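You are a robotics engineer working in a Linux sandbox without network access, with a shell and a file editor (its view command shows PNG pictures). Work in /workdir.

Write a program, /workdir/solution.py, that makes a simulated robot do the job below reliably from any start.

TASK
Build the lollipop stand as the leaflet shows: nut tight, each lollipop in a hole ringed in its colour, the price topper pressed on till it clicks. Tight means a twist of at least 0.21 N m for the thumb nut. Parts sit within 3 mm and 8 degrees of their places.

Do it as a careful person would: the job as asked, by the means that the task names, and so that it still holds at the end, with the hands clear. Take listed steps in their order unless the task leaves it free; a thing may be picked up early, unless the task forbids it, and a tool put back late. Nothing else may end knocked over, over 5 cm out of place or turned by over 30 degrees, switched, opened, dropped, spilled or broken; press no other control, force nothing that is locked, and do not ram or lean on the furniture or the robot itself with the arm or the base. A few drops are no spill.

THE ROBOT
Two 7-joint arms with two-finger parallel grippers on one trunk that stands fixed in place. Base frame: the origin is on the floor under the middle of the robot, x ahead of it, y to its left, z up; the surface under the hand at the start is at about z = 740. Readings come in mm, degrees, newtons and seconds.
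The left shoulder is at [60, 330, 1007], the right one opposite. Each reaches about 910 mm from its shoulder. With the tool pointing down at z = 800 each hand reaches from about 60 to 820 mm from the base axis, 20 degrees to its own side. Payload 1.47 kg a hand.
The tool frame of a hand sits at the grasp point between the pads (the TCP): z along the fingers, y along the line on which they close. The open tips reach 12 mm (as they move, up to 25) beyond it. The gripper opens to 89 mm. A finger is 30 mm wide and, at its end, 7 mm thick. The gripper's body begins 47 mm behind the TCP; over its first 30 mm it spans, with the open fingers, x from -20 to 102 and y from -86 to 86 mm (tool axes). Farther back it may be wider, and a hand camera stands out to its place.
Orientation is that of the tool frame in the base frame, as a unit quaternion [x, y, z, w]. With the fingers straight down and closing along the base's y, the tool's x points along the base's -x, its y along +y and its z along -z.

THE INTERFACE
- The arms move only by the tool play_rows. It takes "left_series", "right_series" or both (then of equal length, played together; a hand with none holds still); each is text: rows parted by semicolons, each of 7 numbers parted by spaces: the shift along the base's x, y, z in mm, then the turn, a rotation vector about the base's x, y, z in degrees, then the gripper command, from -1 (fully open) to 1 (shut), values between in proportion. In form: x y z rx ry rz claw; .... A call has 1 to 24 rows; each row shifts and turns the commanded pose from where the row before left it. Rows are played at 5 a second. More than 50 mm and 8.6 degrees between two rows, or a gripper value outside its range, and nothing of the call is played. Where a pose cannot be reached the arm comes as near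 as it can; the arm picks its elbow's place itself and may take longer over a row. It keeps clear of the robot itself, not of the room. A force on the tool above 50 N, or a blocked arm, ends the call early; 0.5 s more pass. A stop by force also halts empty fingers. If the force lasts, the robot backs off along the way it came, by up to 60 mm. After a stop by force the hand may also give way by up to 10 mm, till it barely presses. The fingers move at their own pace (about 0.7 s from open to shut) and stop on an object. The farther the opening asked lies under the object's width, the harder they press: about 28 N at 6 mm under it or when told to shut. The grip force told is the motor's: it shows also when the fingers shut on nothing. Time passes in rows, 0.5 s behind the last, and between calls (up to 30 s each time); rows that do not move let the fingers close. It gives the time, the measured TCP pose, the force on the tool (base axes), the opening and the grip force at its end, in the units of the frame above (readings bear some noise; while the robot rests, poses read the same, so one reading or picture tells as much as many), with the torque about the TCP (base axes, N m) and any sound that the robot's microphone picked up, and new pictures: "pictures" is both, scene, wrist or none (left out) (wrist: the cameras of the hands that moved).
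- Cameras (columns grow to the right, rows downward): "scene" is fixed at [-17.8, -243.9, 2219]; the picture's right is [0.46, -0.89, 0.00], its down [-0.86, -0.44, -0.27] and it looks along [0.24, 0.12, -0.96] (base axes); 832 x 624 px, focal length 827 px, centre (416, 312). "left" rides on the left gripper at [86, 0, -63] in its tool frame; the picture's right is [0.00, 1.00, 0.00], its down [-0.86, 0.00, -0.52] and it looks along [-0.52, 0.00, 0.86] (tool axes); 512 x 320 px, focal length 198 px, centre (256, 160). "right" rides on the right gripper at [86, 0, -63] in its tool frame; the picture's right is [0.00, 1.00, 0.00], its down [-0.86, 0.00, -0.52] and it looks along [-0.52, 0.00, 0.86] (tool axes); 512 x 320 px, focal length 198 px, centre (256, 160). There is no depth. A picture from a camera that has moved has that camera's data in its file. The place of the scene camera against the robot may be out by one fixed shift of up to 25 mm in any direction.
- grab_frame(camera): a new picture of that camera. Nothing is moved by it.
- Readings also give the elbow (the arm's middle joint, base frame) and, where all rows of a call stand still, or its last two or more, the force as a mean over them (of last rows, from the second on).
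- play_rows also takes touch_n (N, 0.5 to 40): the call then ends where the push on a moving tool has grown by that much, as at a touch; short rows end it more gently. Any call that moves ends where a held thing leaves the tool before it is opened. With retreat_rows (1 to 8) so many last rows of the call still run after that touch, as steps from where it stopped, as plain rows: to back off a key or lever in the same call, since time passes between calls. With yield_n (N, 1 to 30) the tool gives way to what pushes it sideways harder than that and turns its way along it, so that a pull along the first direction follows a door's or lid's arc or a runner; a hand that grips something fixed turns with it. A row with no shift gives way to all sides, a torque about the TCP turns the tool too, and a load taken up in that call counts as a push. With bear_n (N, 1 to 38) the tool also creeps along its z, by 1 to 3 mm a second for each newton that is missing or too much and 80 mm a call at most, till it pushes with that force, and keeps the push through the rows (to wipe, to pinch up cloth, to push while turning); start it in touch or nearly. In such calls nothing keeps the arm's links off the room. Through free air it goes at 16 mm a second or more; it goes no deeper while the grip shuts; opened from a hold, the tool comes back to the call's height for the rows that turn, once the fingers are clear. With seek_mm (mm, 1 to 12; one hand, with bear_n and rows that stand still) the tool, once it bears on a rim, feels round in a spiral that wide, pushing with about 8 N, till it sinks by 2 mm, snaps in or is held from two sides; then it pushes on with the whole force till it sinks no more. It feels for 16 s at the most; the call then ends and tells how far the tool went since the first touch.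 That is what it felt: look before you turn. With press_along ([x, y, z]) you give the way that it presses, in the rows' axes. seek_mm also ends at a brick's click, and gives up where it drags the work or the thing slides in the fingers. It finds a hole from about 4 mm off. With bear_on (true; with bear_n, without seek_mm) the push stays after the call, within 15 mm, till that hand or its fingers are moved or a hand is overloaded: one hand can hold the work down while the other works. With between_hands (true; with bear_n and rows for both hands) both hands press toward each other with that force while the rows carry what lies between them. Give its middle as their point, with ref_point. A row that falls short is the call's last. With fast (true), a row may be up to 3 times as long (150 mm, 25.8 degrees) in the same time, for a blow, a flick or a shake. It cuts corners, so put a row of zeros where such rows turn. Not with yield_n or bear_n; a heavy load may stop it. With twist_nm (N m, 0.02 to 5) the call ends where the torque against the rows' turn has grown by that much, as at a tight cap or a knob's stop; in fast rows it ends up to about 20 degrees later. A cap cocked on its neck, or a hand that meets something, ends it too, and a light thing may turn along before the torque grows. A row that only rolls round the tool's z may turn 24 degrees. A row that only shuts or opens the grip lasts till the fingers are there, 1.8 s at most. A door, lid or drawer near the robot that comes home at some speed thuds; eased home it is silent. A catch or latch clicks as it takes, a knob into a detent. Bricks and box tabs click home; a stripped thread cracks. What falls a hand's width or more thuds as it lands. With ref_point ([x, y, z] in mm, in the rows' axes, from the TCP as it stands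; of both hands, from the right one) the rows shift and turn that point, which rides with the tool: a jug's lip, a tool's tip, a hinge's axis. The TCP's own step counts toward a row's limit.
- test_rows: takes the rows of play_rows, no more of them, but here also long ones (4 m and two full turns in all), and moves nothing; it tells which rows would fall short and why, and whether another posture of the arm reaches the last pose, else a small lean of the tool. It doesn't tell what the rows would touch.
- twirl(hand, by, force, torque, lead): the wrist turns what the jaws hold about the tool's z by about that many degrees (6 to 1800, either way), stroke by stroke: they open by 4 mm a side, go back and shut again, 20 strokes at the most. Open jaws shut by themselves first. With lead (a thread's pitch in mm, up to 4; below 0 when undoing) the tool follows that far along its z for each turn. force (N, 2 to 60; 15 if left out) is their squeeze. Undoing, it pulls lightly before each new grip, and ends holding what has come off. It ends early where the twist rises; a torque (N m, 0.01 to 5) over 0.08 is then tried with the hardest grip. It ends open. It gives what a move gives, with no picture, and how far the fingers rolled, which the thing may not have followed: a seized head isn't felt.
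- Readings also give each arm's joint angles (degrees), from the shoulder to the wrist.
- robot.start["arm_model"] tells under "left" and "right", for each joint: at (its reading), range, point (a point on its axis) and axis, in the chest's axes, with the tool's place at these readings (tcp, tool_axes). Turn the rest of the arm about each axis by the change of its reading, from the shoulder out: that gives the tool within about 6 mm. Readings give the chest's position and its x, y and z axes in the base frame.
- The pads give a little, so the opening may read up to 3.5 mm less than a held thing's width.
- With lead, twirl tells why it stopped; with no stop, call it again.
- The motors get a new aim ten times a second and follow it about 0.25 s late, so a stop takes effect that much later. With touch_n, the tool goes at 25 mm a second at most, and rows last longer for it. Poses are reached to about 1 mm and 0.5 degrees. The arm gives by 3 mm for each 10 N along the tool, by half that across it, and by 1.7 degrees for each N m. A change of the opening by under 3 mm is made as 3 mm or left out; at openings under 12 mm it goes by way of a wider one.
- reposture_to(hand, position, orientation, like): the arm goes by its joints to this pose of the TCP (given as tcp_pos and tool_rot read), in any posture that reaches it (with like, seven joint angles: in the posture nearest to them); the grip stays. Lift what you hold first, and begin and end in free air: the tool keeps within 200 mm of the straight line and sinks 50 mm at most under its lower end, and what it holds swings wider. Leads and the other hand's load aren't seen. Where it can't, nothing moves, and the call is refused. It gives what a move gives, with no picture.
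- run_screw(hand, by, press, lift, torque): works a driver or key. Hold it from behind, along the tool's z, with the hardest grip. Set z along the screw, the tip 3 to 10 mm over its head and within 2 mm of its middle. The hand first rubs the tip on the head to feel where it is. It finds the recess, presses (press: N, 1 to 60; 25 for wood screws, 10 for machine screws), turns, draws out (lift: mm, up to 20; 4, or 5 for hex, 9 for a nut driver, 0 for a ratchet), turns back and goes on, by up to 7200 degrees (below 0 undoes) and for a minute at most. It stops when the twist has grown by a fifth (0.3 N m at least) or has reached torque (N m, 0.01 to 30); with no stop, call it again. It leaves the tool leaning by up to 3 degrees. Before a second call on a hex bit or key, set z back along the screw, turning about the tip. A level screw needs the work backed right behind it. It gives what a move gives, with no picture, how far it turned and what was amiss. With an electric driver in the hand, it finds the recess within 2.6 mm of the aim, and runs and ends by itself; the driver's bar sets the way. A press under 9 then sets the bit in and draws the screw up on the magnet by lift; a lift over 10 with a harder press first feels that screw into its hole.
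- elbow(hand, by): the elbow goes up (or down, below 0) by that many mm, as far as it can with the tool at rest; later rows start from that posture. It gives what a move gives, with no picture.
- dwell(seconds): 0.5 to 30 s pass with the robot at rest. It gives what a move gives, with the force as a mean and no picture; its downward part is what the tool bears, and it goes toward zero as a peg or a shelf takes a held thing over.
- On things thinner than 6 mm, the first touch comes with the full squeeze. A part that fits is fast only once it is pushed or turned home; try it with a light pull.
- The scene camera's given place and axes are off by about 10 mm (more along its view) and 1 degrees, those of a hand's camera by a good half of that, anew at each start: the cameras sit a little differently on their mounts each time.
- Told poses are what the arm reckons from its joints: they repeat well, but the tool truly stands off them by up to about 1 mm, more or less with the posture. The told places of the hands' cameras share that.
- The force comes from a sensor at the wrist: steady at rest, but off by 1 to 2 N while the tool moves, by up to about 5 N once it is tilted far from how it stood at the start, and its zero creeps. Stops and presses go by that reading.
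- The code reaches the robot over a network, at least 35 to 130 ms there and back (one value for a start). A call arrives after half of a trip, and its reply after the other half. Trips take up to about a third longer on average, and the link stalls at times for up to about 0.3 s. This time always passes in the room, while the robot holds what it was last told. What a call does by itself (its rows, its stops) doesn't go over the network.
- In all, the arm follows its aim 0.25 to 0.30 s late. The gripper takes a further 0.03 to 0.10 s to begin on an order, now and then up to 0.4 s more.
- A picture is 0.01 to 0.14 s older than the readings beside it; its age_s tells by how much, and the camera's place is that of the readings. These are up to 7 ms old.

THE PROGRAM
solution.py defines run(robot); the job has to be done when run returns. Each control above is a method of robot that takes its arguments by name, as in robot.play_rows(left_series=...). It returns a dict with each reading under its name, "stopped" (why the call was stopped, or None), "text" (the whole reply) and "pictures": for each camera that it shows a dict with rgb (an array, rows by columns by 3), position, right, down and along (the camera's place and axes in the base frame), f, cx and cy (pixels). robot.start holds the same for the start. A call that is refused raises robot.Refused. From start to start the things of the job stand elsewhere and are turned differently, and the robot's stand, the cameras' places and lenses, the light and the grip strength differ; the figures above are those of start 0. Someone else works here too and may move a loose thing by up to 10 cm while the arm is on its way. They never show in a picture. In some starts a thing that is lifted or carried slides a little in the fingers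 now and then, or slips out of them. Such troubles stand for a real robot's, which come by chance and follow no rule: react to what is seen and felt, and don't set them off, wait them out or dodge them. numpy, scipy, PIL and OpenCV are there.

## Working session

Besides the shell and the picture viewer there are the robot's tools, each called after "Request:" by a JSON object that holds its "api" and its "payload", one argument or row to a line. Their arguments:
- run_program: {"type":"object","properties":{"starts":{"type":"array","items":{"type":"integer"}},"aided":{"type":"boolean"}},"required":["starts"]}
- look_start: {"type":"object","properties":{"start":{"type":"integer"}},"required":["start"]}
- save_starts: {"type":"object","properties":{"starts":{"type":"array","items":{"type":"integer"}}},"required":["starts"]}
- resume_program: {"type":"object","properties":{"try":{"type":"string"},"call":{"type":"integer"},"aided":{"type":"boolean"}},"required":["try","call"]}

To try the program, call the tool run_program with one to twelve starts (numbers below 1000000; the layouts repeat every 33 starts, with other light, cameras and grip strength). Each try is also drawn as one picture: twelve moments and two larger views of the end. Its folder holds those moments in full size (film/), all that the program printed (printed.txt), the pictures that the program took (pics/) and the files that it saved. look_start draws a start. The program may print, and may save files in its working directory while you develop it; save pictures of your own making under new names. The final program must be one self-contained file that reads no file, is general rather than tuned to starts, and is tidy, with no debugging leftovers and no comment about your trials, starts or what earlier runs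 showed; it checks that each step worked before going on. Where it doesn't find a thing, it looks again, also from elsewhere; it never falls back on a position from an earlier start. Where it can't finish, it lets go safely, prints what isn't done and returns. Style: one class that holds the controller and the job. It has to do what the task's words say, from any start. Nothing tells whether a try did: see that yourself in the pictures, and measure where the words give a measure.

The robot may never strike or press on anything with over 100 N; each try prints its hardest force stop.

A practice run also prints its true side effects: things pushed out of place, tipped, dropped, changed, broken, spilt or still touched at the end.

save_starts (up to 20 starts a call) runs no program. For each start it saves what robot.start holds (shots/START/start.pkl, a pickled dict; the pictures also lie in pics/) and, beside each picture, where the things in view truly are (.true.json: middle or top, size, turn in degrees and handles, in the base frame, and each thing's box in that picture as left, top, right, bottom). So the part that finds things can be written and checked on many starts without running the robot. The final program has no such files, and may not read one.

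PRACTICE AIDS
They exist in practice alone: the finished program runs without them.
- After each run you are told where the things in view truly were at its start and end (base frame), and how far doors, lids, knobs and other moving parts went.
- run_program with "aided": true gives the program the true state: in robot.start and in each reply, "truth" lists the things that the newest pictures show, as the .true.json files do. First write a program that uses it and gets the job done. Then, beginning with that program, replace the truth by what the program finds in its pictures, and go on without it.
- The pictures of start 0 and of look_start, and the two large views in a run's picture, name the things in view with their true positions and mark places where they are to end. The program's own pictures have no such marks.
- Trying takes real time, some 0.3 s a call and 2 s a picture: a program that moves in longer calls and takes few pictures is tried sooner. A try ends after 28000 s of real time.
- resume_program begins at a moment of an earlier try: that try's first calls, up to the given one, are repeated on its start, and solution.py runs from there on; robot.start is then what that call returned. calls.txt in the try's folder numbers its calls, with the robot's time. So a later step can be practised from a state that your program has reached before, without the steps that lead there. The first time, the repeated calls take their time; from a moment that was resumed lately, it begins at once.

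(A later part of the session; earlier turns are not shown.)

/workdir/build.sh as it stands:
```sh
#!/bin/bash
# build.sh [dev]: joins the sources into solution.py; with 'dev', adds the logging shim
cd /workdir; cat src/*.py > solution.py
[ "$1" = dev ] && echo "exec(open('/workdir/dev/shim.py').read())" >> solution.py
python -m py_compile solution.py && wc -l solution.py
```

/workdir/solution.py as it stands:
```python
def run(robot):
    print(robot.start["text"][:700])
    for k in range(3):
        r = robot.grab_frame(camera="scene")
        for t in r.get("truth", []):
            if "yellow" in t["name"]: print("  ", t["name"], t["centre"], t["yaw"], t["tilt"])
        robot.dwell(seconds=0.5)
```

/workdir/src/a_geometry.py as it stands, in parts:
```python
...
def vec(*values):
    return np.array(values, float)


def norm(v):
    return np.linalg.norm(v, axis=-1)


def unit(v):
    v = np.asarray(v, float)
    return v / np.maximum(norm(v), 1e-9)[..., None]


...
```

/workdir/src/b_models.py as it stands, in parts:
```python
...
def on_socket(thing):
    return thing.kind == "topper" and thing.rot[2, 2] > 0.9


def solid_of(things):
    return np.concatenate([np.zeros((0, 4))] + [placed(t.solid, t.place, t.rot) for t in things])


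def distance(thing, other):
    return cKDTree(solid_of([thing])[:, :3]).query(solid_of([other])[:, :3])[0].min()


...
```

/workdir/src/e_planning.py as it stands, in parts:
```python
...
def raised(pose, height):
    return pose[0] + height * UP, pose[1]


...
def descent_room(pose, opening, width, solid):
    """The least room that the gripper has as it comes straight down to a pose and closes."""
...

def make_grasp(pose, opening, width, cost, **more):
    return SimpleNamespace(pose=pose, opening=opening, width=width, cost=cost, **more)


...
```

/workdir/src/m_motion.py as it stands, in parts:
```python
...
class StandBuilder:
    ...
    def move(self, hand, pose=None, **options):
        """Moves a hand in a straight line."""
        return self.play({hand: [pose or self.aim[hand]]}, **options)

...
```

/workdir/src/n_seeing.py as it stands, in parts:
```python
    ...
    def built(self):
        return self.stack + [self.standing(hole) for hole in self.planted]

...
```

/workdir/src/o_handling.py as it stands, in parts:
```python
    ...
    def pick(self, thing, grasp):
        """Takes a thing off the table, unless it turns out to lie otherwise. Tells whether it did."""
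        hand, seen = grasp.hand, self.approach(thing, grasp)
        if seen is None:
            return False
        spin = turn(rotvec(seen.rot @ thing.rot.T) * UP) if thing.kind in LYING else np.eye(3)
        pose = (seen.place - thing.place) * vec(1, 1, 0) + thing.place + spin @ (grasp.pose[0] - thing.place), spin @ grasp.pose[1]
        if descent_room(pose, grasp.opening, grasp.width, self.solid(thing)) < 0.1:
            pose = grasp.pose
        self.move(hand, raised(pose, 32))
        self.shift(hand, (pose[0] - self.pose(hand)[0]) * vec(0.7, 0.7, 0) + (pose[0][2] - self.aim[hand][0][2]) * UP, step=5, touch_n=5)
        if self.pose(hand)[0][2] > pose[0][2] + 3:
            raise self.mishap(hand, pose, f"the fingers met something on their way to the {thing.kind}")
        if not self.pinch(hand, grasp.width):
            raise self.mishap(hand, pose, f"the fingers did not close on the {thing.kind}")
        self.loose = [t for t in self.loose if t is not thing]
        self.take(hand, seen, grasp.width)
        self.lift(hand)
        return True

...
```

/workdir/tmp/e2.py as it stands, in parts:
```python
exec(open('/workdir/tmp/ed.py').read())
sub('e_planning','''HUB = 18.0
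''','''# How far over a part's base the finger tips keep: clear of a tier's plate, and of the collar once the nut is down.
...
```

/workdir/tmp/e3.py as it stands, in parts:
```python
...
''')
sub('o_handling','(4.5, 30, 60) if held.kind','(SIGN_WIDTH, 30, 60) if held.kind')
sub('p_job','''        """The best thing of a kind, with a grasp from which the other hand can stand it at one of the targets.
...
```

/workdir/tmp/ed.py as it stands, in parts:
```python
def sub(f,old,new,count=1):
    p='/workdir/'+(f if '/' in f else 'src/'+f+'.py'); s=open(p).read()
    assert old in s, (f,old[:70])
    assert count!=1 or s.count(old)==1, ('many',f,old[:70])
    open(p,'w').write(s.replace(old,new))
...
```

```bash
cd /workdir; ./build.sh; md5sum solution.py; cat tmp/t9.py; cat dev/shim.py; ls runs/*/log.txt | wc -l; grep -c "slipped" runs/*/printed.txt | awk -F: '{s+=$2} END {print s}'; grep -h "slipped" runs/*/printed.txt | sort | uniq -c
```

```text
2187 solution.py
d3f58a942d04f873c5f9eefa26756334  solution.py
import re,glob,collections
C=collections.Counter(); n=0
for f in sorted(glob.glob('/workdir/runs/0[23]*/log.txt')):
    t=open(f).read()
    if not t.startswith('# survey @0'): continue
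    n+=1; L=t.split('\n')
    for i,l in enumerate(L):
        if 'SETBACK' in l:
            ctx=next((x for x in L[i::-1] if x.startswith('#') or x.startswith('   =>')),'')
            key=re.sub(r'\b(red|green|yellow)\b','lolly',re.sub(r'\b(left|right)\b','X',l[11:60])),' '.join(ctx.split()[:2])
            C[key]+=1
            if 'slipped' in l and 'pick' not in ctx.split()[:2]+[''] or 'slipped' in l and ctx.startswith('   =>'): print(f.split('/')[3],l[11:],'|',ctx[:30],'|',re.sub(r' F\[.*e\d+','',L[i-1])[:90])
print(n)
for k,v in C.most_common(): print(v,k)
# dev only: logs calls, records views and snapshots; resumes from /workdir/dev/resume.txt
import re as _re, pickle as _pk, time as _tm, traceback as _tb, os as _os, sys as _sys
np.set_printoptions(precision=1, suppress=True, linewidth=200)
_B = StandBuilder
def _slim(t):
    return None if t is None else {k: v for k, v in vars(t).items() if k in ('kind', 'place', 'rot', 'width', 'support', 'stick', 'tries', 'seen_by')}
def _fat(d):
    return None if d is None else altered(make_thing(d['kind'], d['place'], d['rot']), **{k: v for k, v in d.items() if k not in ('kind',)})
class StandBuilder(_B):
    def __init__(s, robot):
        s.n = 0; s.lg = open('log.txt', 'w', buffering=1); s.vf = open('views.pkl', 'wb'); s.pic = {}; s.depth = 0
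        snap = None
        if 'arm_model' not in robot.start or robot.start.get('t', 0) > 1:
            f = open('/workdir/dev/resume.txt').read().split()
            snap = _pk.load(open(f'/workdir/runs/{f[0]}/snap{int(f[1]):04d}.pkl', 'rb'))
            for k in ('arm_model', 'chest position', 'chest axes'): robot.start.setdefault(k, snap['start'][k])
        s.start0 = {k: robot.start[k] for k in ('arm_model', 'chest position', 'chest axes')}
        super().__init__(robot)
        if snap:
            s.n = snap['n']
            for k, v in snap['plain'].items(): setattr(s, k, v)
            s.sounds = ''
            s.loose = [_fat(t) for t in snap['loose']]; s.stack = [_fat(t) for t in snap['stack']]
            s.planted = set(snap['planted']); s.held = {k: _fat(t) for k, t in snap['held'].items()}
            s.references = []
            for d, vs in snap['references']:
                t = _fat(d); t.views = [_load_view(v, s) for v in vs]; s.references.append(t)
    def note(s, *a): print(*a, file=s.lg)
    def snap(s):
        skip = ('robot', 'state', 'arms', 'vacated', 'loose', 'stack', 'planted', 'held', 'references', 'n', 'lg', 'vf', 'pic', 'start0', 'depth')
        _pk.dump(dict(n=s.n, start=s.start0, plain={k: v for k, v in vars(s).items() if k not in skip},
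                      loose=[_slim(t) for t in s.loose], stack=[_slim(t) for t in s.stack], planted={k: _slim(s.standing(k)) for k in s.planted},
                      held={k: _slim(t) for k, t in s.held.items()},
                      references=[(_slim(t), [v.rec for v in t.views]) for t in s.references]), open(f'snap{s.n:04d}.pkl', 'wb'))
    def call(s, control, **o):
        try: r = super().call(control, **o)
        except Setback as e:
            s.note('REFUSED', control, str(e)[:300], {k: str(v)[:200] for k, v in o.items()}); raise
        s.n += 1
        if control == 'test_rows':
            if 'fall short' in r['text']: s.note('  %4d test' % s.n, r['text'][:200])
            return r
        for h in (r.get('pictures') or {}): s.pic[h] = s.n
        hs = [h for h in HANDS if h + '_series' in o or o.get('hand') == h]
        extra = [l for l in r['text'].split('\n') if not l.startswith(('left_', 'right_', 'chest', 't:', 'left joints', 'right joints', 'pictures'))]
        opt = ' '.join(f'{k}={v}' for k, v in o.items() if not k.endswith('_series') and k not in ('pictures', 'hand', 'position', 'orientation', 'like'))
        rows = max([o[k].count(';') + 1 for k in o if k.endswith('_series')] + [0])
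        s.note('  %4d %6.1f' % (s.n, r.get('t', 0)), '' if control == 'play_rows' else control, f'r{rows}', opt, '[pic]' if r.get('pictures') else '',
               *[f"{h[0]} {s.state[h + '_tcp_pos']} g{s.opening(h)} F{s.state[h + '_ft_force']}{(' M' + str(s.state[h + '_moment'])) if len(o) > 2 else ''} J{np.round(s.state[h + '_joint angles']).astype(int).tolist()} e{s.state[h + '_elbow'][2]:.0f}".replace(', ', ',') for h in hs],
               _re.sub('the force on the tool changed[^|]*', 'TOUCH', ' | '.join(extra))[:400] if extra else '')
        return r
    def view(s, hand):
        v = super().view(hand); p = s.state['pictures'][hand]
        _os.makedirs('v', exist_ok=True); _f = _os.path.abspath(f'v/{s.pic.get(hand, s.n):03d}_{hand}.png')
        if not _os.path.exists(_f): cv2.imwrite(_f, v.rgb[..., ::-1])
        v.rec = dict(file=_f, n=s.pic.get(hand, s.n), hand=hand, tool=v.tool, gap=s.opening(hand), mount=s.mounts[hand].copy(),
                     balance=s.balance.get(hand), held=_slim(s.held[hand]), pic={k: p[k] for k in ('position', 'right', 'down', 'along', 'f', 'cx', 'cy')})
        _pk.dump(v.rec, s.vf); s.vf.flush()
        return v
def _load_view(rec, s):
    v = make_view(dict(rec['pic'], rgb=cv2.imread(rec['file'].replace('/pics/','/v/'))[..., ::-1]), rec['hand'], rec['tool'], rec['gap'], s.mounts[rec['hand']])
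    find_tones(v, s.balance[rec['hand']]); v.rec = rec
    return v
def _brief(a):
    if isinstance(a, SimpleNamespace):
        if hasattr(a, 'kind'): return f'{a.kind}{a.place}' + (f' az{azimuth(a.rot[:, 2]):.0f} el{np.degrees(np.arcsin(a.rot[2, 2])):.0f}' if a.kind in LYING else f' yaw{azimuth(a.rot[:, 0]):.1f}') + f' s{a.support:.2f}'
        if hasattr(a, 'opening'): return f'grasp({getattr(a, "hand", "")} {a.pose[0]} lean{split_rotation(a.pose[1])[0]} yaw{split_rotation(a.pose[1])[1]:.0f} o{a.opening} w{a.width} c{a.cost:.1f})'
    if isinstance(a, tuple) and len(a) == 2 and np.shape(a[1]) == (3, 3): return f'pose({a[0]} lean{split_rotation(a[1])[0]} yaw{split_rotation(a[1])[1]:.0f})'
    if isinstance(a, (list, tuple)): return '(' + ','.join(_brief(x) for x in a[:5]) + ')' if not (a and hasattr(a[0], 'rgb')) else f'{len(a)}views'
    if callable(a) or isinstance(a, dict): return '.'
    return str(np.round(a, 1)) if isinstance(a, (float, np.ndarray)) else str(a)
def _trace(name, top=False, after=None):
    f = getattr(StandBuilder, name, None)
    if f is None: return
    def g(s, *a, **k):
        if top and not any(s.held.values()): s.snap()
        s.note('#' * (1 + s.depth), name, *[_brief(x) for x in a], f'@{s.n}'); s.depth += 1; t0 = _tm.process_time()
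        try: r = f(s, *a, **k)
        except Setback as e:
            if not getattr(e, 'told', 0): s.note('!! SETBACK', e); e.told = 1; print(f'[{s.n} {name}]', end=' ')
            raise
        finally: s.depth -= 1
        if after: s.note('   =>', name, after(s, r, *a), 'cpu%.1f' % (_tm.process_time() - t0))
        return r
    setattr(StandBuilder, name, g)
for _n in ('thread', 'plant', 'crown', 'free_hands'): _trace(_n, True)
for _n in ('pick', 'hand_over', 'relocate', 'lay_down', 'lower', 'screw', 'tighten'): _trace(_n, after=lambda s, r, *a: [_brief(t) for t in s.held.values() if t is not None])
_trace('survey', True, lambda s, r: f'missing {s.missing()} planted {len(s.planted)} mounts {s.mounts}\n      ' + '\n      '.join(_brief(t) + f' st{t.stick:.2f}' for t in s.stack[:1] + s.loose))
_trace('sight_stand', after=lambda s, r, h: f'{_brief(s.stack[0])} {_brief(s.gauges())} {s.mounts[h]}')
_trace('look_closer', after=lambda s, r, *a: _brief(r))
_trace('find_socket', after=lambda s, r, h, *a: f'{s.held[h].place}')
_trace('check_stand', after=lambda s, r, *a: _brief(s.gauges()[-1]))
_trace('aim_stick', after=lambda s, r, h, *a: f'hole {a[0]} tip {s.held[h].place + STICK * s.held[h].rot[:, 2]} head {s.held[h].place}')
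if _os.path.exists('/workdir/dev/patch.py'): exec(open('/workdir/dev/patch.py').read())
def run(robot):
    b = StandBuilder(robot)
    try: b.build()
    except Exception: print(_tb.format_exc()[-900:]); b.note(_tb.format_exc())
    b.snap(); print('calls', b.n, 't', b.state['t'], 'cpu %.0f' % _tm.process_time(), 'stack', len(b.stack), 'planted', len(b.planted), 'tight', b.tight)
55
50
      1 Setback: the collar has slipped out of the left hand.
      1 Setback: the green has slipped out of the right hand.
      1 Setback: the large tier has slipped out of the left hand.
      1 Setback: the red has slipped out of the left hand.
      4 Setback: the red has slipped out of the right hand.
      3 Setback: the small tier has slipped out of the left hand.
      1 Setback: the spacer has slipped out of the left hand.
      5 Setback: the yellow has slipped out of the left hand.
      3 Setback: the yellow has slipped out of the right hand.
      1 [108 pick] Setback: the small tier has slipped out of the left hand.
      1 [113 pick] Setback: the small tier has slipped out of the left hand.
      1 [150 pick] Setback: the red has slipped out of the right hand.
      1 [208 pick] Setback: the small tier has slipped out of the left hand.
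      1 [231 plant] Setback: the red has slipped out of the left hand.
      1 [259 pick] Setback: the red has slipped out of the right hand.
      1 [26 pick] Setback: the spacer has slipped out of the left hand.
      1 [265 hand_over] Setback: the red has slipped out of the right hand.
      1 [281 lay_down] Setback: the red has slipped out of the left hand.
      1 [300 pick] Setback: the small tier has slipped out of the left hand.
      1 [313 pick] Setback: the red has slipped out of the right hand.
      1 [367 pick] Setback: the red has slipped out of the right hand.
      1 [374 pick] Setback: the green has slipped out of the left hand.
      1 [391 pick] Setback: the green has slipped out of the left hand.
      1 [397 hand_over] Setback: the green has slipped out of the left hand.
      1 [438 plant] Setback: the green has slipped out of the right hand.
      1 [458 pick] Setback: the green has slipped out of the right hand.
      1 [463 plant] Setback: the yellow has slipped out of the left hand.
      1 [464 hand_over] Setback: the green has slipped out of the left hand.
      1 [52 pick] Setback: the green has slipped out of the left hand.
      1 [528 plant] Setback: the green has slipped out of the right hand.
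      1 [532 pick] Setback: the yellow has slipped out of the left hand.
      1 [573 pick] Setback: the yellow has slipped out of the left hand.
      1 [594 hand_over] Setback: the yellow has slipped out of the right hand.
      1 [61 thread] Setback: the large tier has slipped out of the left hand.
      1 [627 hand_over] Setback: the yellow has slipped out of the left hand.
      1 [715 pick] Setback: the yellow has slipped out of the right hand.
      1 [86 pick] Setback: the small tier has slipped out of the left hand.
      1 [88 pick] Setback: the large tier has slipped out of the left hand.
      1 [91 pick] Setback: the spacer has slipped out of the left hand.
```

```bash
cd /workdir; cat src/n_seeing.py; cat dev/lab.py
```

```text
    # ---------------------------------------------------------------- seeing

    def view(self, hand):
        """A hand camera's newest picture."""
        if hand not in (self.state["pictures"] or {}):
            self.move(hand, look=True)
        view = make_view(self.state["pictures"][hand], hand, self.pose(hand), self.opening(hand), self.mounts[hand])
        if hand in self.balance:
            find_tones(view, self.balance[hand])
        return view

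    def view_past_load(self, hand):
        return behind(self.view(hand), [self.carried(hand)] if self.held[hand] is not None else [])

    def built(self):
        return self.stack + [self.standing(hole) for hole in self.planted]

    def solid(self, without=None):
        return solid_of([t for t in self.loose + self.built() if t is not without])

    def carried(self, hand):
        """What a hand holds, where it is now."""
        return put(self.held[hand], compose(self.pose(hand), pose_of(self.held[hand])))

    def gauges(self):
        """The topmost two of the parts that show well where the stand is."""
        return [t for t in self.stack if t.kind in GAUGES][-2:]

    def follow(self, fits):
        """Moves the stand to where fits of its gauges show it. Each tier has play on the post, and so a turn of its own."""
        for gauge, seen in zip(self.gauges(), fits):
            if credibility(seen) > 0.5:
                spin = wrap(azimuth(seen.rot[:, 0]) - azimuth(gauge.rot[:, 0]), 90) * (gauge.kind in RINGS)
                for part in [gauge, self.stack[0]] if gauge.kind == "large tier" and abs(spin) > 8 else [gauge]:
                    part.rot = turn(spin * UP) @ part.rot
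                for part in self.stack:
                    part.place = vec(*seen.place[:2], part.place[2])

    def find_stand(self, views, region):
        """Finds the stand again by its widest part, wherever in a region it has got to. Gives how far that is."""
        widest = self.stack[2 * (len(self.stack) > 2)]
        was = widest.place
        places = [(was, 0)] + candidates(views, widest.kind, region, 2, was[2])
        seen = max((examine(views, widest.kind, place, yaw, level=was[2]) for place, yaw in places), key=lambda t: t.support)
        if credibility(seen) < 0.5:
            raise Setback("the stand is not to be seen")
        self.follow([examine(views, t.kind, vec(*seen.place[:2], t.place[2]), 0, level=t.place[2]) for t in self.gauges()])
        return norm(widest.place - was)

    def scan(self, passes):
        """Pictures of the table from above, taken with both hands."""
        views, solid = [], self.solid()
        self.gap = dict.fromkeys(HANDS, FULL_GAP)
        for x, yaw, stops in passes:
            for y in stops:
                height = 1010 + 50 * (len(self.stack) > len(COLUMN) + 1)
                poses = {h: (vec(x, y - 300 + 300 * SIDE[h], height), tool_axes(yaw, -31)) for h in HANDS}
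                if min(clearance(pose, FULL_GAP, solid) for pose in poses.values()) > 25:
                    self.play({h: self.route(h, poses[h], height) for h in HANDS}, look=True)
                    views += [self.view(h) for h in HANDS]
        return views

    def calibrate(self, views):
        """Learns each camera's colour cast and mounting from the first pictures of the table."""
        for hand in HANDS:
            self.balance[hand] = table_colour([v for v in views if v.hand == hand])
        for view in views:
            find_tones(view, self.balance[view.hand])
        marks = [altered(t, views=views) for t in detect(views, ("foot", "large tier", "block"), WHOLE_TABLE, rough=True)]
        fit(marks, (14, 8, 5, 3, 2), self.mounts)
        self.references = detect(views, [k for k in SEARCH if k not in COLOURS], WHOLE_TABLE)
        self.references = [t for t in self.references if t.kind not in ("leaflet", "topper", "peg block")]
        fit(self.references, (3, 2), self.mounts)

    def missing(self):
        known = [t.kind for t in self.loose + self.built()]
        return [kind for kind, count in COUNTS.items() if known.count(kind) < count]

    def count_planted(self, views):
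        """Notes in which holes some views show a lollipop."""
        for hole in [*self.planted, *(hole for colour in COLOURS for hole in self.holes(colour))]:
            stands = shows(self.standing(hole), views)
            if stands:
                self.planted.add(hole)
            elif stands is False:
                self.planted.discard(hole)

    def survey(self):
        """Finds everything on the table; while something is missing, looks again from elsewhere."""
        views = []
        for passes in SURVEYS:
            views = views[-12:] + self.scan(passes)
            if not self.balance:
                self.calibrate(views)
            if not self.stack:
                self.stack = detect(views, ["foot"], WHOLE_TABLE)
            elif self.find_stand(views, WHOLE_TABLE) > 4:
                self.sighted.clear()
            if len(self.stack) > len(COLUMN):
                self.count_planted(views)
            known = self.loose if passes is not SURVEYS[0] else []
            found = detect(views, [k for k in SEARCH if k != "foot"], WHOLE_TABLE, self.built() + known)
            self.loose = known + found
            for thing in self.loose + self.stack:
                thing.views = []
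            for thing in filter(vague, found):
                hand = "left" if thing.place[1] > 0 else "right"
                self.look_closer(hand, thing)
                self.park(hand)
            if not self.missing():
                break

    def look_round(self, hand, target, distance, count):
        """Pictures of a place from several sides."""
        self.park(OTHER[hand])
        self.gap[hand] = FULL_GAP
        views = []
        for pose in viewpoints(self.arms[hand], target, distance, count, self.solid()):
            self.travel(hand, pose, look=True)
            views.append(self.view(hand))
        return views

    def look_closer(self, hand, thing):
        """Finds a loose thing afresh from nearby, within the distance that it may have been moved; else gives None."""
        views = self.look_round(hand, thing.place, 230, 3)
        self.loose = [t for t in self.loose if t is not thing]
        found = detect(views, [thing.kind], (thing.place[:2] - 150, thing.place[:2] + 150), self.loose + self.built())
        found = [altered(t, views=[]) for t in found if t.stick > 0.12]
        self.loose += found
        return min(found, key=lambda t: norm(t.place - thing.place), default=None)

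    def sight_stand(self, hand):
        """Measures with one hand's camera just where the stand is and how it is turned."""
        for _ in range(3):
            if hand in self.sighted:
                return
            axis = self.stack[0].place
            views = self.look_round(hand, axis + 90 * UP, 215 + 40 * bool(self.planted), 4)
            if self.find_stand(views, (axis[:2] - 150, axis[:2] + 150)) < 15:
                marks = [altered(t, views=views) for t in self.gauges()]
                fit(self.references + marks, (5, 3, 2, 1.5), self.mounts)
                if credibility(marks[-1]) < 0.8:
                    raise Setback("the stand is not to be seen")
                self.references = self.references[:9] + marks
                self.follow(marks)
                if marks[-1].kind == "foot":
                    self.stack[0].rot = turn(post_yaw(views, self.stack[0].place) * UP)
                self.sighted.add(hand)
        if hand not in self.sighted:
            raise Setback("the stand does not stay where it is")
import pickle,glob,time,sys
for _f in sorted(glob.glob('/workdir/src/[a-l]_*.py')): exec(compile(open(_f).read(),_f,'exec'))
np.set_printoptions(precision=2,suppress=True,linewidth=170)
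def rec_view(p,mount=np.zeros(6)):
    h=p['hand']; st=p['st']
    return make_view(p,h,(np.array(st[h+'_tcp_pos']),Rotation.from_quat(st[h+'_tool_rot']).as_matrix()),st[h+'_finger_gap'],mount)
def load_survey(s):
    D=pickle.load(open(sorted(glob.glob(f'/workdir/runs/01[5-7]_start{s}/views.pkl'))[-1],'rb'))
    V=[rec_view(p) for p in D['views']]
    bal={h:table_colour([v for v in V[:12] if v.hand==h]) for h in HANDS}
    for v in V: find_tones(v,bal[v.hand])
    return V,D
def draw(view,things,scale=1,extra=None):
    im=cv2.resize(view.rgb.clip(0,255).astype(np.uint8),None,fx=scale,fy=scale,interpolation=cv2.INTER_CUBIC)
    for t in things:
        for tone,pts,out in outline(view,t):
            for q in ((project(view,pts)+0.5)*scale-0.5):
                if 0<=q[0]<im.shape[1]-1 and 0<=q[1]<im.shape[0]-1: im[int(round(q[1])),int(round(q[0]))]=(0,0,255)
        if getattr(t,'kind','') in ('red','green','yellow'):
            a,b=((project(view,t.place+np.outer([60,82.5],t.rot[:,2]))+0.5)*scale-0.5).round().astype(int)
            cv2.line(im,tuple(map(int,a)),tuple(map(int,b)),(255,0,255),1)
    if extra is not None:
        for q in ((project(view,extra)+0.5)*scale-0.5):
            if 0<=q[0]<im.shape[1]-1 and 0<=q[1]<im.shape[0]-1: im[int(round(q[1])),int(round(q[0]))]=(255,0,255)
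    return im
def crop(view,things,point,mm,size=300,extra=None):
    c=project(view,point); d=((point-view.place)@view.rot)[2]; sc=size/(2*mm*view.f/d)
    M=np.array([[sc,0,size/2-sc*c[0]],[0,sc,size/2-sc*c[1]]]); im=cv2.warpAffine(np.float32(view.rgb),M,(size,size),flags=cv2.INTER_CUBIC).clip(0,255).astype(np.uint8)
    def dots(P,col):
        for q in project(view,P)*sc+M[:,2]:
            if 0<=q[0]<size-1 and 0<=q[1]<size-1: im[int(q[1]):int(q[1])+2,int(q[0]):int(q[0])+2]=col
    for t in things:
        for tone,pts,out in outline(view,t): dots(pts,(0,0,255))
        if getattr(t,'kind','') in ('red','green','yellow'): dots(t.place+np.outer([30,45,60,82.5],t.rot[:,2]),(255,0,255))
    if extra is not None: dots(extra,(0,255,255))
    return im
def sheet(ims,cols,f='/workdir/tmp/a.png'):
    ims=list(ims); ims+= [np.zeros_like(ims[0])]*(-len(ims)%cols)
    cv2.imwrite(f,np.vstack([np.hstack(ims[i:i+cols]) for i in range(0,len(ims),cols)])[...,::-1])
def edge_cost(views,t,reach=3):
    E=[];n=0
    for v in views:
        for part,p,o in outline(v,t):
            ok=visible(v,p)
            if ok.sum()<3: continue
            off,good,sl=find_edges(v,part.tone,p[ok],o[ok],reach); E.append(off[good]/norm(sl[good]))
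    return np.concatenate(E)
def solve_dims(views,t,build,d,refit,reach=4,n=6):
    d=np.array(d,float)
    def cost(d):
        t.parts=build(d); e=edge_cost(views,t,reach); return np.mean(np.log1p((e/0.8)**2))
    from scipy.optimize import minimize
    for it in range(n):
        d=minimize(cost,d,method='Nelder-Mead',options=dict(maxfev=25*len(d),initial_simplex=np.vstack([d,d+1.5*np.eye(len(d))]))).x
        c=cost(d); refit()
    return d,c
CAL0={'left':np.array([-1.09,2.97,12.08,.624,-.082,.589]),'right':np.array([2.8,1.6,5.35,.11,-.353,.275])}
def load_shots(run):
    V=[]
    for f in sorted(glob.glob('/workdir/runs/%s*/shot*.pkl'%run)):
        p=pickle.load(open(f,'rb')); v=rec_view(p,CAL0[p['hand']]); v.tag=p['tag']; mount_view(v,CAL0[v.hand]); V.append(v)
    for h in HANDS:
        W=[v for v in V if v.hand==h]
        if W:
            bal=table_colour(W)
            for v in W: find_tones(v,bal)
    return V
def found_pts(v,t,reach=3):
    E=[]
    for part,p,o in outline(v,t):
        ok=visible(v,p)
        if ok.sum()<3: continue
        off,good,sl=find_edges(v,part.tone,p[ok],o[ok],reach); n=sl.copy(); sc=norm(n[:,:2]); n[:,2]=0
        E.append((p[ok]+(off/sc**2)[:,None]*n@v.rot.T)[good])
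    return np.concatenate(E) if E else None
VERBOSE=False
CALIBRATING=('foot','large tier','small tier','block','spacer','collar','nut')
def survey(V):
    m={h:np.zeros(6) for h in HANDS}
    big=detect(V,('foot','large tier','block'),WHOLE_TABLE,rough=True)
    for t in big: t.views=V
    fit(big,(14,8,5,3,2),m)
    T=big+detect(V,[k for k in SEARCH],WHOLE_TABLE,big)
    fit([t for t in T if t.kind in CALIBRATING],(3,2),m)
    for t in T:
        if t.kind in COLOURS: fit_lollipop(t,(3,2))
        elif t.kind not in CALIBRATING: fit([t],(3,2))
    return T,m
def compare(T,truth):
    out=[]; seen=set()
    for t in truth:
        k={'stand foot':'foot','thumb nut':'nut','price topper':'topper'}.get(t['name'],t['name'].replace(' lollipop','')); c=vec(*t['centre'])
        P=[x.place+35*x.rot[:,2] if k in COLOURS else x.place+UP*t['size'][2]/2 for x in T if x.kind==k]
        if not P: out.append((k,'MISSING')); continue
        i=np.argmin(norm(np.array(P)-c)); e=P[i]-c
        if norm(e)>3: out.append((k,c.astype(int).tolist(),e.round(1).tolist()))
    return out

def fat(d): return None if d is None else altered(make_thing(d['kind'],d['place'],d['rot']),**{k:v for k,v in d.items() if k!='kind'})
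def run_dir(run): return sorted(glob.glob('/workdir/runs/%s*'%run))[-1]
def recs(run):
    f=open(run_dir(run)+'/views.pkl','rb'); R=[]
    while True:
        try: R.append(pickle.load(f))
        except EOFError: return R
def snap(run,n):
    fs=sorted(glob.glob(run_dir(run)+'/snap*.pkl')); f=[f for f in fs if int(f[-8:-4])<=n][-1]; S=pickle.load(open(f,'rb'))
    return SimpleNamespace(n=S['n'],loose=[fat(t) for t in S['loose']],stack=[fat(t) for t in S['stack']],planted={k:fat(t) for k,t in S['planted'].items()},raw=S,**S['plain'])
def rview(run,n,hand=None,mount=None):
    R=recs(run); r=[r for r in R if r['n']==n and hand in (None,r['hand'])][-1]
    bal=[q['balance'] for q in R if q['hand']==r['hand'] and q['balance'] is not None]
    bal=bal[-1] if bal else snap(run,9999).balance[r['hand']]
    if mount is None: mount=r['mount'] if r['mount'].any() else snap(run,9999).mounts[r['hand']]
    v=make_view(dict(r['pic'],rgb=cv2.imread(r['file'].replace('/pics/','/v/'))[...,::-1]),r['hand'],r['tool'],r['gap'],mount); find_tones(v,bal); v.held=fat(r['held']); v.n=n; v.gap=r['gap']
    return v
```

```bash
cd /workdir; python - <<'E'
import re,glob
for f in sorted(glob.glob('/workdir/runs/*/log.txt')):
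    L=open(f).read().split('\n')
    for i,l in enumerate(L):
        if 'SETBACK' in l and 'slipped' in l and re.search('red|green|yellow',l):
            ctx=next((x for x in L[i::-1] if x.startswith('#') or x.startswith('   =>')),'')
            if ctx.startswith('## pick'): continue
            print(f.split('/')[3],l[11:],'|',ctx[:30])
            for x in L[i-4:i]: print('    ',re.sub(r' F\[.*?e\d+','',x)[:190])
E
```

```text
023_start45 the green has slipped out of the left hand | ### pick green[593.7 -69.3 752
         49  105.5  r7 touch_n=5  l [591.0,-25.8,766.0] g26.2 
         50  106.9  r2  [pic] l [590.9,-25.6,765.9] g3.5 
         51  108.1  r2   l [591.3,-25.5,778.4] g3.5 
         52  109.3  r3   l [590.3,-25.4,841.2] g0.0 stopped in row 3 (left hand): the held thing left the tool; the commanded pose is now the measured one
025_start53 the red has slipped out of the right hand | ## hand_over right 0 pose([  0
        262  664.0  r3   r [707.8,-420.6,839.7] g4.0 
        => pick ['red[-52.4   0.   12.3] az0 el8 s0.60'] cpu0.1
     ## hand_over right 0 pose([  0.   0. -15.] lean[0. 0. 0.] yaw-0) @262
        265  669.9  r22   r [458.6,201.6,833.4] g0.0 stopped in row 22 (right hand): the held thing left the tool; the commanded pose is now the measured one
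028_start55 the red has slipped out of the left hand | ## lay_down left @279
        278  689.9  r1   r [311.4,-559.6,1038.5] g40.9 
        279  694.2 reposture_to r0   r [309.9,-560.2,1040.3] g40.9 
     ## lay_down left @279
        281  700.2  r24   l [595.3,352.3,855.8] g14.8 stopped in row 17 (left hand): the held thing left the tool; the commanded pose is now the measured one
028_start55 the green has slipped out of the right hand |    => hand_over ['green[ 0.  0
        434  986.6  r3   l [460.1,380.8,936.5] g25.9 
        436  989.2  r9   l [309.8,560.4,1038.7] g25.9 
        => hand_over ['green[ 0.  0. 15.] az0 el90 s0.67'] cpu1.0
        438  992.7  r24   r [479.0,216.0,920.2] g14.8 stopped in row 14 (right hand): the held thing left the tool; the commanded pose is now the measured one
028_start59 the green has slipped out of the left hand | ## hand_over left 0 pose([  0.
        => pick ['green[-42.5  -0.   13.5] az-0 el8 s0.78'] cpu0.5
     ## hand_over left 0 pose([  0.   0. -15.] lean[0. 0. 0.] yaw-0) @394
        396  902.5  r24   l [426.7,168.4,953.5] g3.9 stops so far: 1, the hardest at 50 N
        397  904.9  r7   l [458.0,291.2,841.5] g0.0 stops so far: 1, the hardest at 50 N | stopped in row 7 (left hand): the held thing left the tool; the commanded pose is now the measured one
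028_start59 the green has slipped out of the right hand |    => hand_over ['green[ 0.  0
        524 1118.4  r3   l [459.4,329.7,886.4] g26.1 stops so far: 1, the hardest at 50 N
        526 1121.2  r9   l [309.0,559.6,1039.7] g26.1 stops so far: 1, the hardest at 50 N
        => hand_over ['green[ 0.  0. 15.] az0 el90 s0.81'] cpu0.8
        528 1124.0  r24   r [435.8,195.8,990.9] g14.7 heard: thud, thud | stops so far: 1, the hardest at 50 N | stopped in row 9 (right hand): the held thing left the tool; the commanded pose is
028_start62 the red has slipped out of the left hand |    => hand_over ['red[ 0.  0. 
        225  563.1  r17   r [309.8,-561.1,1041.1] g26.0 
        226  566.5 reposture_to r0   r [310.5,-559.7,1040.3] g26.0 
        => hand_over ['red[ 0.  0. 15.] az0 el90 s0.78'] cpu0.5
        231  568.7  r23  [pic] l [480.6,-16.4,982.4] g14.8 heard: thud, thud, thud | stopped in row 7 (left hand): the held thing left the tool; the commanded pose is now the measured one
028_start65 the yellow has slipped out of the left hand |    => hand_over ['yellow[ 0.  
        459  916.3  r17   r [308.0,-562.4,1040.1] g25.8 
        460  918.0 reposture_to r0   r [310.5,-559.7,1039.7] g25.8 
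        => hand_over ['yellow[ 0.  0. 15.] az0 el90 s0.75'] cpu0.4
        463  921.4  r24   l [498.8,86.2,990.4] g15.2 heard: thud | stopped in row 12 (left hand): the held thing left the tool; the commanded pose is now the measured one
032_start68 the yellow has slipped out of the left hand | ## hand_over left -10 pose([  
        625 1151.1  r3   l [564.4,-105.5,839.6] g3.8 
        => pick ['yellow[-44.   -0.   13.1] az0 el7 s0.75'] cpu0.1
     ## hand_over left -10 pose([  2.6   0.  -14.8] lean[  0. 170.   0.] yaw-180) @625
        627 1155.0  r13   l [400.0,-5.6,843.1] g0.0 heard: thud | stopped in row 13 (left hand): the held thing left the tool; the commanded pose is now the measured one
032_start69 the green has slipped out of the left hand | ## hand_over left 0 pose([  0.
        => pick ['green[42.1  0.  16.4] az180 el7 s0.58'] cpu2.6
     ## hand_over left 0 pose([  0.   0. -15.] lean[0. 0. 0.] yaw-8) @461
        462  866.7 elbow r0 by=300  l [544.4,-157.6,843.3] g3.9 left hand out of reach, approached as far as the arm can: row 1
        464  869.5  r13   l [473.8,-201.0,844.9] g0.0 stopped in row 12 (left hand): the held thing left the tool; the commanded pose is now the measured one
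032_start84 the yellow has slipped out of the right hand | ## hand_over right 0 pose([  0
        592 1177.6  r3   r [397.9,-261.2,841.7] g4.0 
        => pick ['yellow[53.3  0.  13.9] az-180 el7 s0.61'] cpu0.2
     ## hand_over right 0 pose([  0.   0. -15.] lean[0. 0. 0.] yaw-0) @592
        594 1180.9  r11   r [398.4,53.3,885.8] g0.0 heard: thud, thud | stopped in row 11 (right hand): the held thing left the tool; the commanded pose is now the measured one
```

```bash
cd /workdir; grep -n -A8 "^def distance" src/*.py; grep -n -A45 "^def make_thing" src/b_models.py; cat > solution.py <<'E'
import numpy as np
def show(robot, tag, s):
    r = robot.grab_frame(camera="left")
    print(tag, s["t"], s["left_tcp_pos"], s["left_finger_gap"], s["left_ft_force"])
    for t in r.get("truth", []):
        if "lolli" in t["name"] and t["centre"][0] < 560 and -150 < t["centre"][1]: print("  ", t["name"], t["centre"], t["yaw"], t["tilt"])
def run(robot):
    c = 1 - 2 * 26 / 89
    s = robot.play_rows(left_series=f"{0.76*3.6} {0.65*3.6} 0 0 0 0 {c}")
    show(robot, "down", s)
    s = robot.play_rows(left_series="0 0 0 0 0 0 1")
    show(robot, "shut", s)
    s = robot.play_rows(left_series="0 0 6 0 0 0 1; 0 0 6 0 0 0 1")
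    s = robot.dwell(seconds=1)
    show(robot, "up", s)
E
```

```text
src/b_models.py:173:def distance(thing, other):
src/b_models.py-174-    return cKDTree(solid_of([thing])[:, :3]).query(solid_of([other])[:, :3])[0].min()
src/b_models.py-175-
src/b_models.py-176-
src/b_models.py-177-# ------------------------------------------------------------- the gripper
src/b_models.py-178-
src/b_models.py-179-FINGER_BOXES = 8
src/b_models.py-180-CAMERA = vec(86, 0, -63)
src/b_models.py-181-MOUNT_SLACK = vec(5, 5, 12, 0.6, 0.6, 0.6)
151:def make_thing(kind, place, rot=np.eye(3), views=()):
152-    parts, solid, slack = MODELS[kind]
153-    return SimpleNamespace(kind=kind, place=np.array(place, float), rot=rot, parts=parts, solid=solid, slack=slack,
154-                           views=list(views), sighted=0, support=0.0, stick=1.0)
155-
156-
157-def altered(thing, **changes):
158-    return SimpleNamespace(**{**vars(thing), **changes})
159-
160-
161-def tipped(thing):
162-    return thing.kind in SLEEVES and thing.rot[2, 2] < 0.5
163-
164-
165-def on_socket(thing):
166-    return thing.kind == "topper" and thing.rot[2, 2] > 0.9
167-
168-
169-def solid_of(things):
170-    return np.concatenate([np.zeros((0, 4))] + [placed(t.solid, t.place, t.rot) for t in things])
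171-
172-
173-def distance(thing, other):
174-    return cKDTree(solid_of([thing])[:, :3]).query(solid_of([other])[:, :3])[0].min()
175-
176-
177-# ------------------------------------------------------------- the gripper
178-
179-FINGER_BOXES = 8
180-CAMERA = vec(86, 0, -63)
181-MOUNT_SLACK = vec(5, 5, 12, 0.6, 0.6, 0.6)
182-
183-
184-def tip_reach(gap):
185-    """How far the finger tips stand out beyond the TCP."""
186-    return np.interp(gap, [0, 20, 35, 50, 70, FULL_GAP], [25, 25, 24, 22, 18, 12])
187-
188-
189-def gripper_boxes(gap):
190-    """Boxes round the gripper, in the tool frame, each as its low and its high corner."""
191-    inner, tip = gap / 2, tip_reach(gap)
192-    finger = [((-15, inner, tip - 12), (15, inner + 7, tip)),
193-              ((-15, inner, tip - 34), (15, inner + 13.5, tip - 12)),
194-              ((-16, inner, tip - 52), (16, inner + 24, tip - 34)),
195-              ((-19, inner, -75), (19, min(inner + 52, 86), tip - 52))]
196-    mirrored = [((low[0], -high[1], low[2]), (high[0], -low[1], high[2])) for low, high in finger]
```

Request:
{"api": "resume_program", "payload": {
  "try": "038_start128",
  "call": 210,
  "aided": true
}}

```text
start 128: the program ran to its end; ended at 564 s after 7 calls; force stops 0; side effects: lolly cherry is still touched; picture: runs/044_start128/film.png
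truly, at the start (base frame, mm): stand foot middle [521.0, 117.0, 828.0], turned -81.0 degrees; large tier middle [708.0, 526.0, 761.0], turned -173.0 degrees; small tier middle [483.0, 425.0, 759.0], turned 20.0 degrees; spacer middle [566.0, 580.0, 751.0], turned 7.0 degrees; spacer middle [509.0, 271.0, 751.0], turned 171.0 degrees; collar middle [806.0, 314.0, 744.0], turned 105.0 degrees; red lollipop middle [636.0, -289.0, 767.0], turned 2.0 degrees; red lollipop middle [625.0, -418.0, 748.0], turned 89.0 degrees; red lollipop middle [757.0, -389.0, 748.0], turned -125.0 degrees; red lollipop middle [536.0, -62.0, 748.0], turned -140.0 degrees; green lollipop middle [724.0, -431.0, 748.0], turned -47.0 degrees; green lollipop middle [744.0, -93.0, 748.0], turned -14.0 degrees; green lollipop middle [645.0, -50.0, 748.0], turned 2.0 degrees; green lollipop middle [585.0, -259.0, 748.0], turned 72.0 degrees; yellow lollipop middle [748.0, -313.0, 748.0], turned 139.0 degrees; yellow lollipop middle [462.0, -54.0, 748.0], turned 92.0 degrees
truly, at the end (base frame, mm): stand foot middle [521.0, 118.0, 828.0], turned -82.0 degrees; large tier middle [521.0, 117.0, 799.0], turned -171.0 degrees; small tier middle [521.0, 117.0, 861.0], turned 8.0 degrees; red lollipop middle [636.0, -289.0, 767.0], turned 2.0 degrees; red lollipop middle [625.0, -418.0, 748.0], turned 89.0 degrees; red lollipop middle [757.0, -389.0, 748.0], turned -125.0 degrees; red lollipop middle [538.0, -61.0, 760.0], turned -139.0 degrees; green lollipop middle [724.0, -431.0, 748.0], turned -47.0 degrees; green lollipop middle [744.0, -93.0, 748.0], turned -14.0 degrees; green lollipop middle [645.0, -50.0, 748.0], turned 2.0 degrees; green lollipop middle [585.0, -259.0, 748.0], turned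 72.0 degrees; yellow lollipop middle [748.0, -313.0, 748.0], turned 139.0 degrees; yellow lollipop middle [462.0, -54.0, 748.0], turned 92.0 degrees; yellow lollipop middle [480.0, -218.0, 748.0], turned -143.0 degrees; yellow lollipop middle [339.0, -189.0, 746.0], turned 54.0 degrees; thumb nut middle [521.0, 118.0, 896.0], turned 56.0 degrees
down 559.9 [543.2, -65.8, 766.7] 26.4 [0.5, 0.0, -0.3]
   red lollipop [536.0, -62.0, 748.0] -140.0 83
   yellow lollipop [462.0, -54.0, 748.0] 92.0 83
shut 561.3 [543.1, -65.9, 766.8] 4.1 [0.6, 0.0, 0.0]
   red lollipop [538.0, -60.0, 748.0] -139.0 83
   yellow lollipop [462.0, -54.0, 748.0] 92.0 83
up 564.0 [543.1, -66.3, 778.6] 4.1 [0.8, 0.1, -0.2]
   red lollipop [538.0, -61.0, 760.0] -139.0 83
   yellow lollipop [462.0, -54.0, 748.0] 92.0 83
```

```bash
cd /workdir; head -22 src/a_geometry.py; cat tmp/ed.py; python - <<'E'
exec(open('/workdir/tmp/ed.py').read())
sub('e_planning','''def make_grasp(pose''','''def shying(pose, grasp, thing, others):
    """A grasp's pose, stepped aside so that the closing fingers nudge a thing away from its neighbours, which roll off if struck."""
    body, across, play = solid_of([thing]), unit(pose[1][:, 1] * vec(1, 1, 0)), (grasp.opening - grasp.width) / 2
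    near, solid = [solid_of([t]) for t in others if distance(t, thing) < 35], solid_of(others)

    def cost(step):
        nudge = (pose[0] - thing.place) @ pose[1][:, 1] + step
        if step and (abs(nudge) > play - 3 or descent_room((pose[0] + step * across, pose[1]), grasp.opening, grasp.width, solid) < 1):
            return np.inf
        gaps = [(norm(body[:, None, :3] + nudge * across - other[:, :3]) - body[:, 3:] - other[:, 3]).min() for other in near]
        return np.exp(-np.array(gaps) / 3).sum() + 0.03 * abs(step)
    return pose[0] + min((0, play / 3, -play / 3), key=cost) * across, pose[1]


def make_grasp(pose''')
sub('o_handling','''            pose = grasp.pose
        self.move(hand, raised(pose, 32))''','''            pose = grasp.pose
        if thing.kind in LYING and not on_socket(thing):
            pose = shying(pose, grasp, seen, [t for t in self.loose if t is not thing] + self.built())
        self.move(hand, raised(pose, 32))''')
E
cat tmp/t5.py; cat tmp/lint.py | head -30; ls runs | grep -E "^03[2-4]" | tr '\n' ' '
```

```text
"""Builds the lollipop stand: threads the parts on the post, tightens the nut,
stands each lollipop in a hole of its colour and presses the price topper on.

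Lengths are in mm and angles in degrees; places are in the robot's base frame.
"""
from itertools import product
from types import SimpleNamespace

import cv2
import numpy as np
from scipy.spatial import cKDTree
from scipy.spatial.transform import Rotation

HANDS = ("left", "right")
OTHER = {"left": "right", "right": "left"}
SIDE = {"left": 1.0, "right": -1.0}
EX, EY, UP = np.eye(3)
DOWN = np.diag([-1.0, 1.0, -1.0])
FULL_GAP = 88.8
WRIST = 247.0


def sub(f,old,new,count=1):
    p='/workdir/'+(f if '/' in f else 'src/'+f+'.py'); s=open(p).read()
    assert old in s, (f,old[:70])
    assert count!=1 or s.count(old)==1, ('many',f,old[:70])
    open(p,'w').write(s.replace(old,new))
def method(f,name,new):
    """replaces a def (function or method) by new text; '' deletes"""
    import re
    p='/workdir/src/'+f+'.py'; L=open(p).read().split('\n')
    i=[k for k,l in enumerate(L) if re.match(r'\s{0,4}def %s\('%name,l)]; assert len(i)==1,(name,i); i=i[0]
    ind=len(L[i])-len(L[i].lstrip()); j=i+1
    while j<len(L) and (not L[j].strip() or len(L[j])-len(L[j].lstrip())>ind): j+=1
    k=j
    while not L[k-1].strip(): k-=1
    L[i:(k if new else j)]=new.strip('\n').split('\n') if new else []
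    open(p,'w').write('\n'.join(L).rstrip('\n')+'\n')
import sys,re,os
os.environ['OPENBLAS_NUM_THREADS']='1'
src=sys.argv[1]
exec(open('/workdir/tmp/t1.py').read().replace("exec(open('/workdir/dev/lab.py').read())","exec(open('/workdir/dev/lab.py').read().replace('/workdir/src/',src+'/'))").replace("'/workdir/src/[m-z]_*.py'","src+'/[m-z]_*.py'"))
cv2.setNumThreads(1)
runs={}
for f in sorted(glob.glob('/workdir/runs/0*/log.txt')):
    t=open(f).read()
    if t.startswith('# survey @0') and t.count('# plant')>=12: runs[int(f.split('start')[1].split('/')[0])%33]=f.split('/')[3]
out={}
for k,run in sorted(runs.items()):
    for what,kind,n in re.findall(r'\n# (plant|crown|thread) ?([a-z]*(?: tier)?).*@(\d+)',open(run_dir(run)+'/log.txt').read()):
        if what=='thread' and kind not in('nut','collar'): continue
        try: B=builder(run,int(n))
        except Exception as e: continue
        B.sighted=set(HANDS); t0=time.time()
        try:
            if what=='plant': g,t=B.plan_passing(kind,{h:B.standing(h).place for h in B.holes(kind)})
            elif what=='crown': g,t=B.plan_passing('topper',{'stud':B.stack[0].place+STUD*UP})
            else: g,t,_=B.plan_threading(*[c for c in COLUMN if c[0]==kind][0])
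        except Exception as e: print(run,n,repr(e)); continue
        m=None
        if g is not None and what!='thread':
            held=altered(put(t,compose(inverse(g.pose),pose_of(t))),width=g.width); taking=g.plan[-3]
            if taking is not None:
                p=meeting(B.arms,g.hand,held,taking,B.solid(t)); m=None if p is None else compose(p,pose_of(held))[0].round().tolist()
        out[run,int(n)]=(what,kind,None if g is None else (g.hand,round(g.cost,1)),m,time.time()-t0)
pickle.dump(out,open(sys.argv[2],'wb'))
import ast,re,collections
src=open('/workdir/solution.py').read(); T=ast.parse(src)
loads=collections.Counter(n.id for n in ast.walk(T) if isinstance(n,ast.Name) and isinstance(n.ctx,ast.Load))
attrs=collections.Counter(n.attr for n in ast.walk(T) if isinstance(n,ast.Attribute) and isinstance(n.ctx,ast.Load))
for n in T.body:
    names=[n.name] if isinstance(n,(ast.FunctionDef,ast.ClassDef)) else [x.id for t in getattr(n,'targets',[]) for x in ast.walk(t) if isinstance(x,ast.Name)] + [a.asname or a.name for a in getattr(n,'names',[])]
    for x in names:
        if not loads[x]: print('unused global',x)
    if isinstance(n,ast.ClassDef):
        for m in n.body:
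            if isinstance(m,ast.FunctionDef) and not attrs[m.name]: print('unused method',m.name)
for f in ast.walk(T):
    if isinstance(f,ast.FunctionDef):
        L={n.id for n in ast.walk(f) if isinstance(n,ast.Name) and isinstance(n.ctx,ast.Load)}
        S={n.id for n in ast.walk(f) if isinstance(n,ast.Name) and isinstance(n.ctx,ast.Store)}|{a.arg for a in f.args.args}
        for x in S-L-{'_','self'}: print('unused local',f.name,x)
for n in ast.walk(T):
    if isinstance(n,ast.Attribute) and isinstance(n.ctx,ast.Store) and not attrs[n.attr]: print('unused attr',n.attr)
    if isinstance(n,ast.Call) and getattr(n.func,'id','') in('SimpleNamespace','altered','make_grasp'):
        for k in n.keywords:
            if k.arg and not attrs[k.arg]: print('unused field',k.arg)
import builtins
defined={n.id for n in ast.walk(T) if isinstance(n,ast.Name) and isinstance(n.ctx,ast.Store)}|{n.name for n in ast.walk(T) if isinstance(n,(ast.FunctionDef,ast.ClassDef,ast.ExceptHandler))}|{n.arg for n in ast.walk(T) if isinstance(n,ast.arg)}|{a.asname or a.name for n in ast.walk(T) for a in getattr(n,'names',[]) if isinstance(a,ast.alias)}|set(dir(builtins))
print('undefined',set(loads)-defined)
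meths={m.name for n in T.body if isinstance(n,ast.ClassDef) for m in n.body if isinstance(m,ast.FunctionDef)}|{n.attr for n in ast.walk(T) if isinstance(n,ast.Attribute) and isinstance(n.ctx,ast.Store)}
print('undefined self',{n.attr for n in ast.walk(T) if isinstance(n,ast.Attribute) and getattr(n.value,'id','')=='self'}-meths)
print('max len',max(map(len,src.split('\n'))),sum(len(l)>130 for l in src.split('\n')))
for tone in 'red yellow green wood table ground pale black dark stick white'.split(): print(tone,src.count(f'"{tone}"'),end='; ')
032_start68 032_start69 032_start72 032_start73 032_start75 032_start77 032_start80 032_start84 032_start91 032_start92 032_start93 032_start97 033_start75 034_start78 034_start79 034_start81 034_start82 034_start83 034_start85 034_start86 034_start87 034_start88 034_start89 034_start90 034_start94 
```

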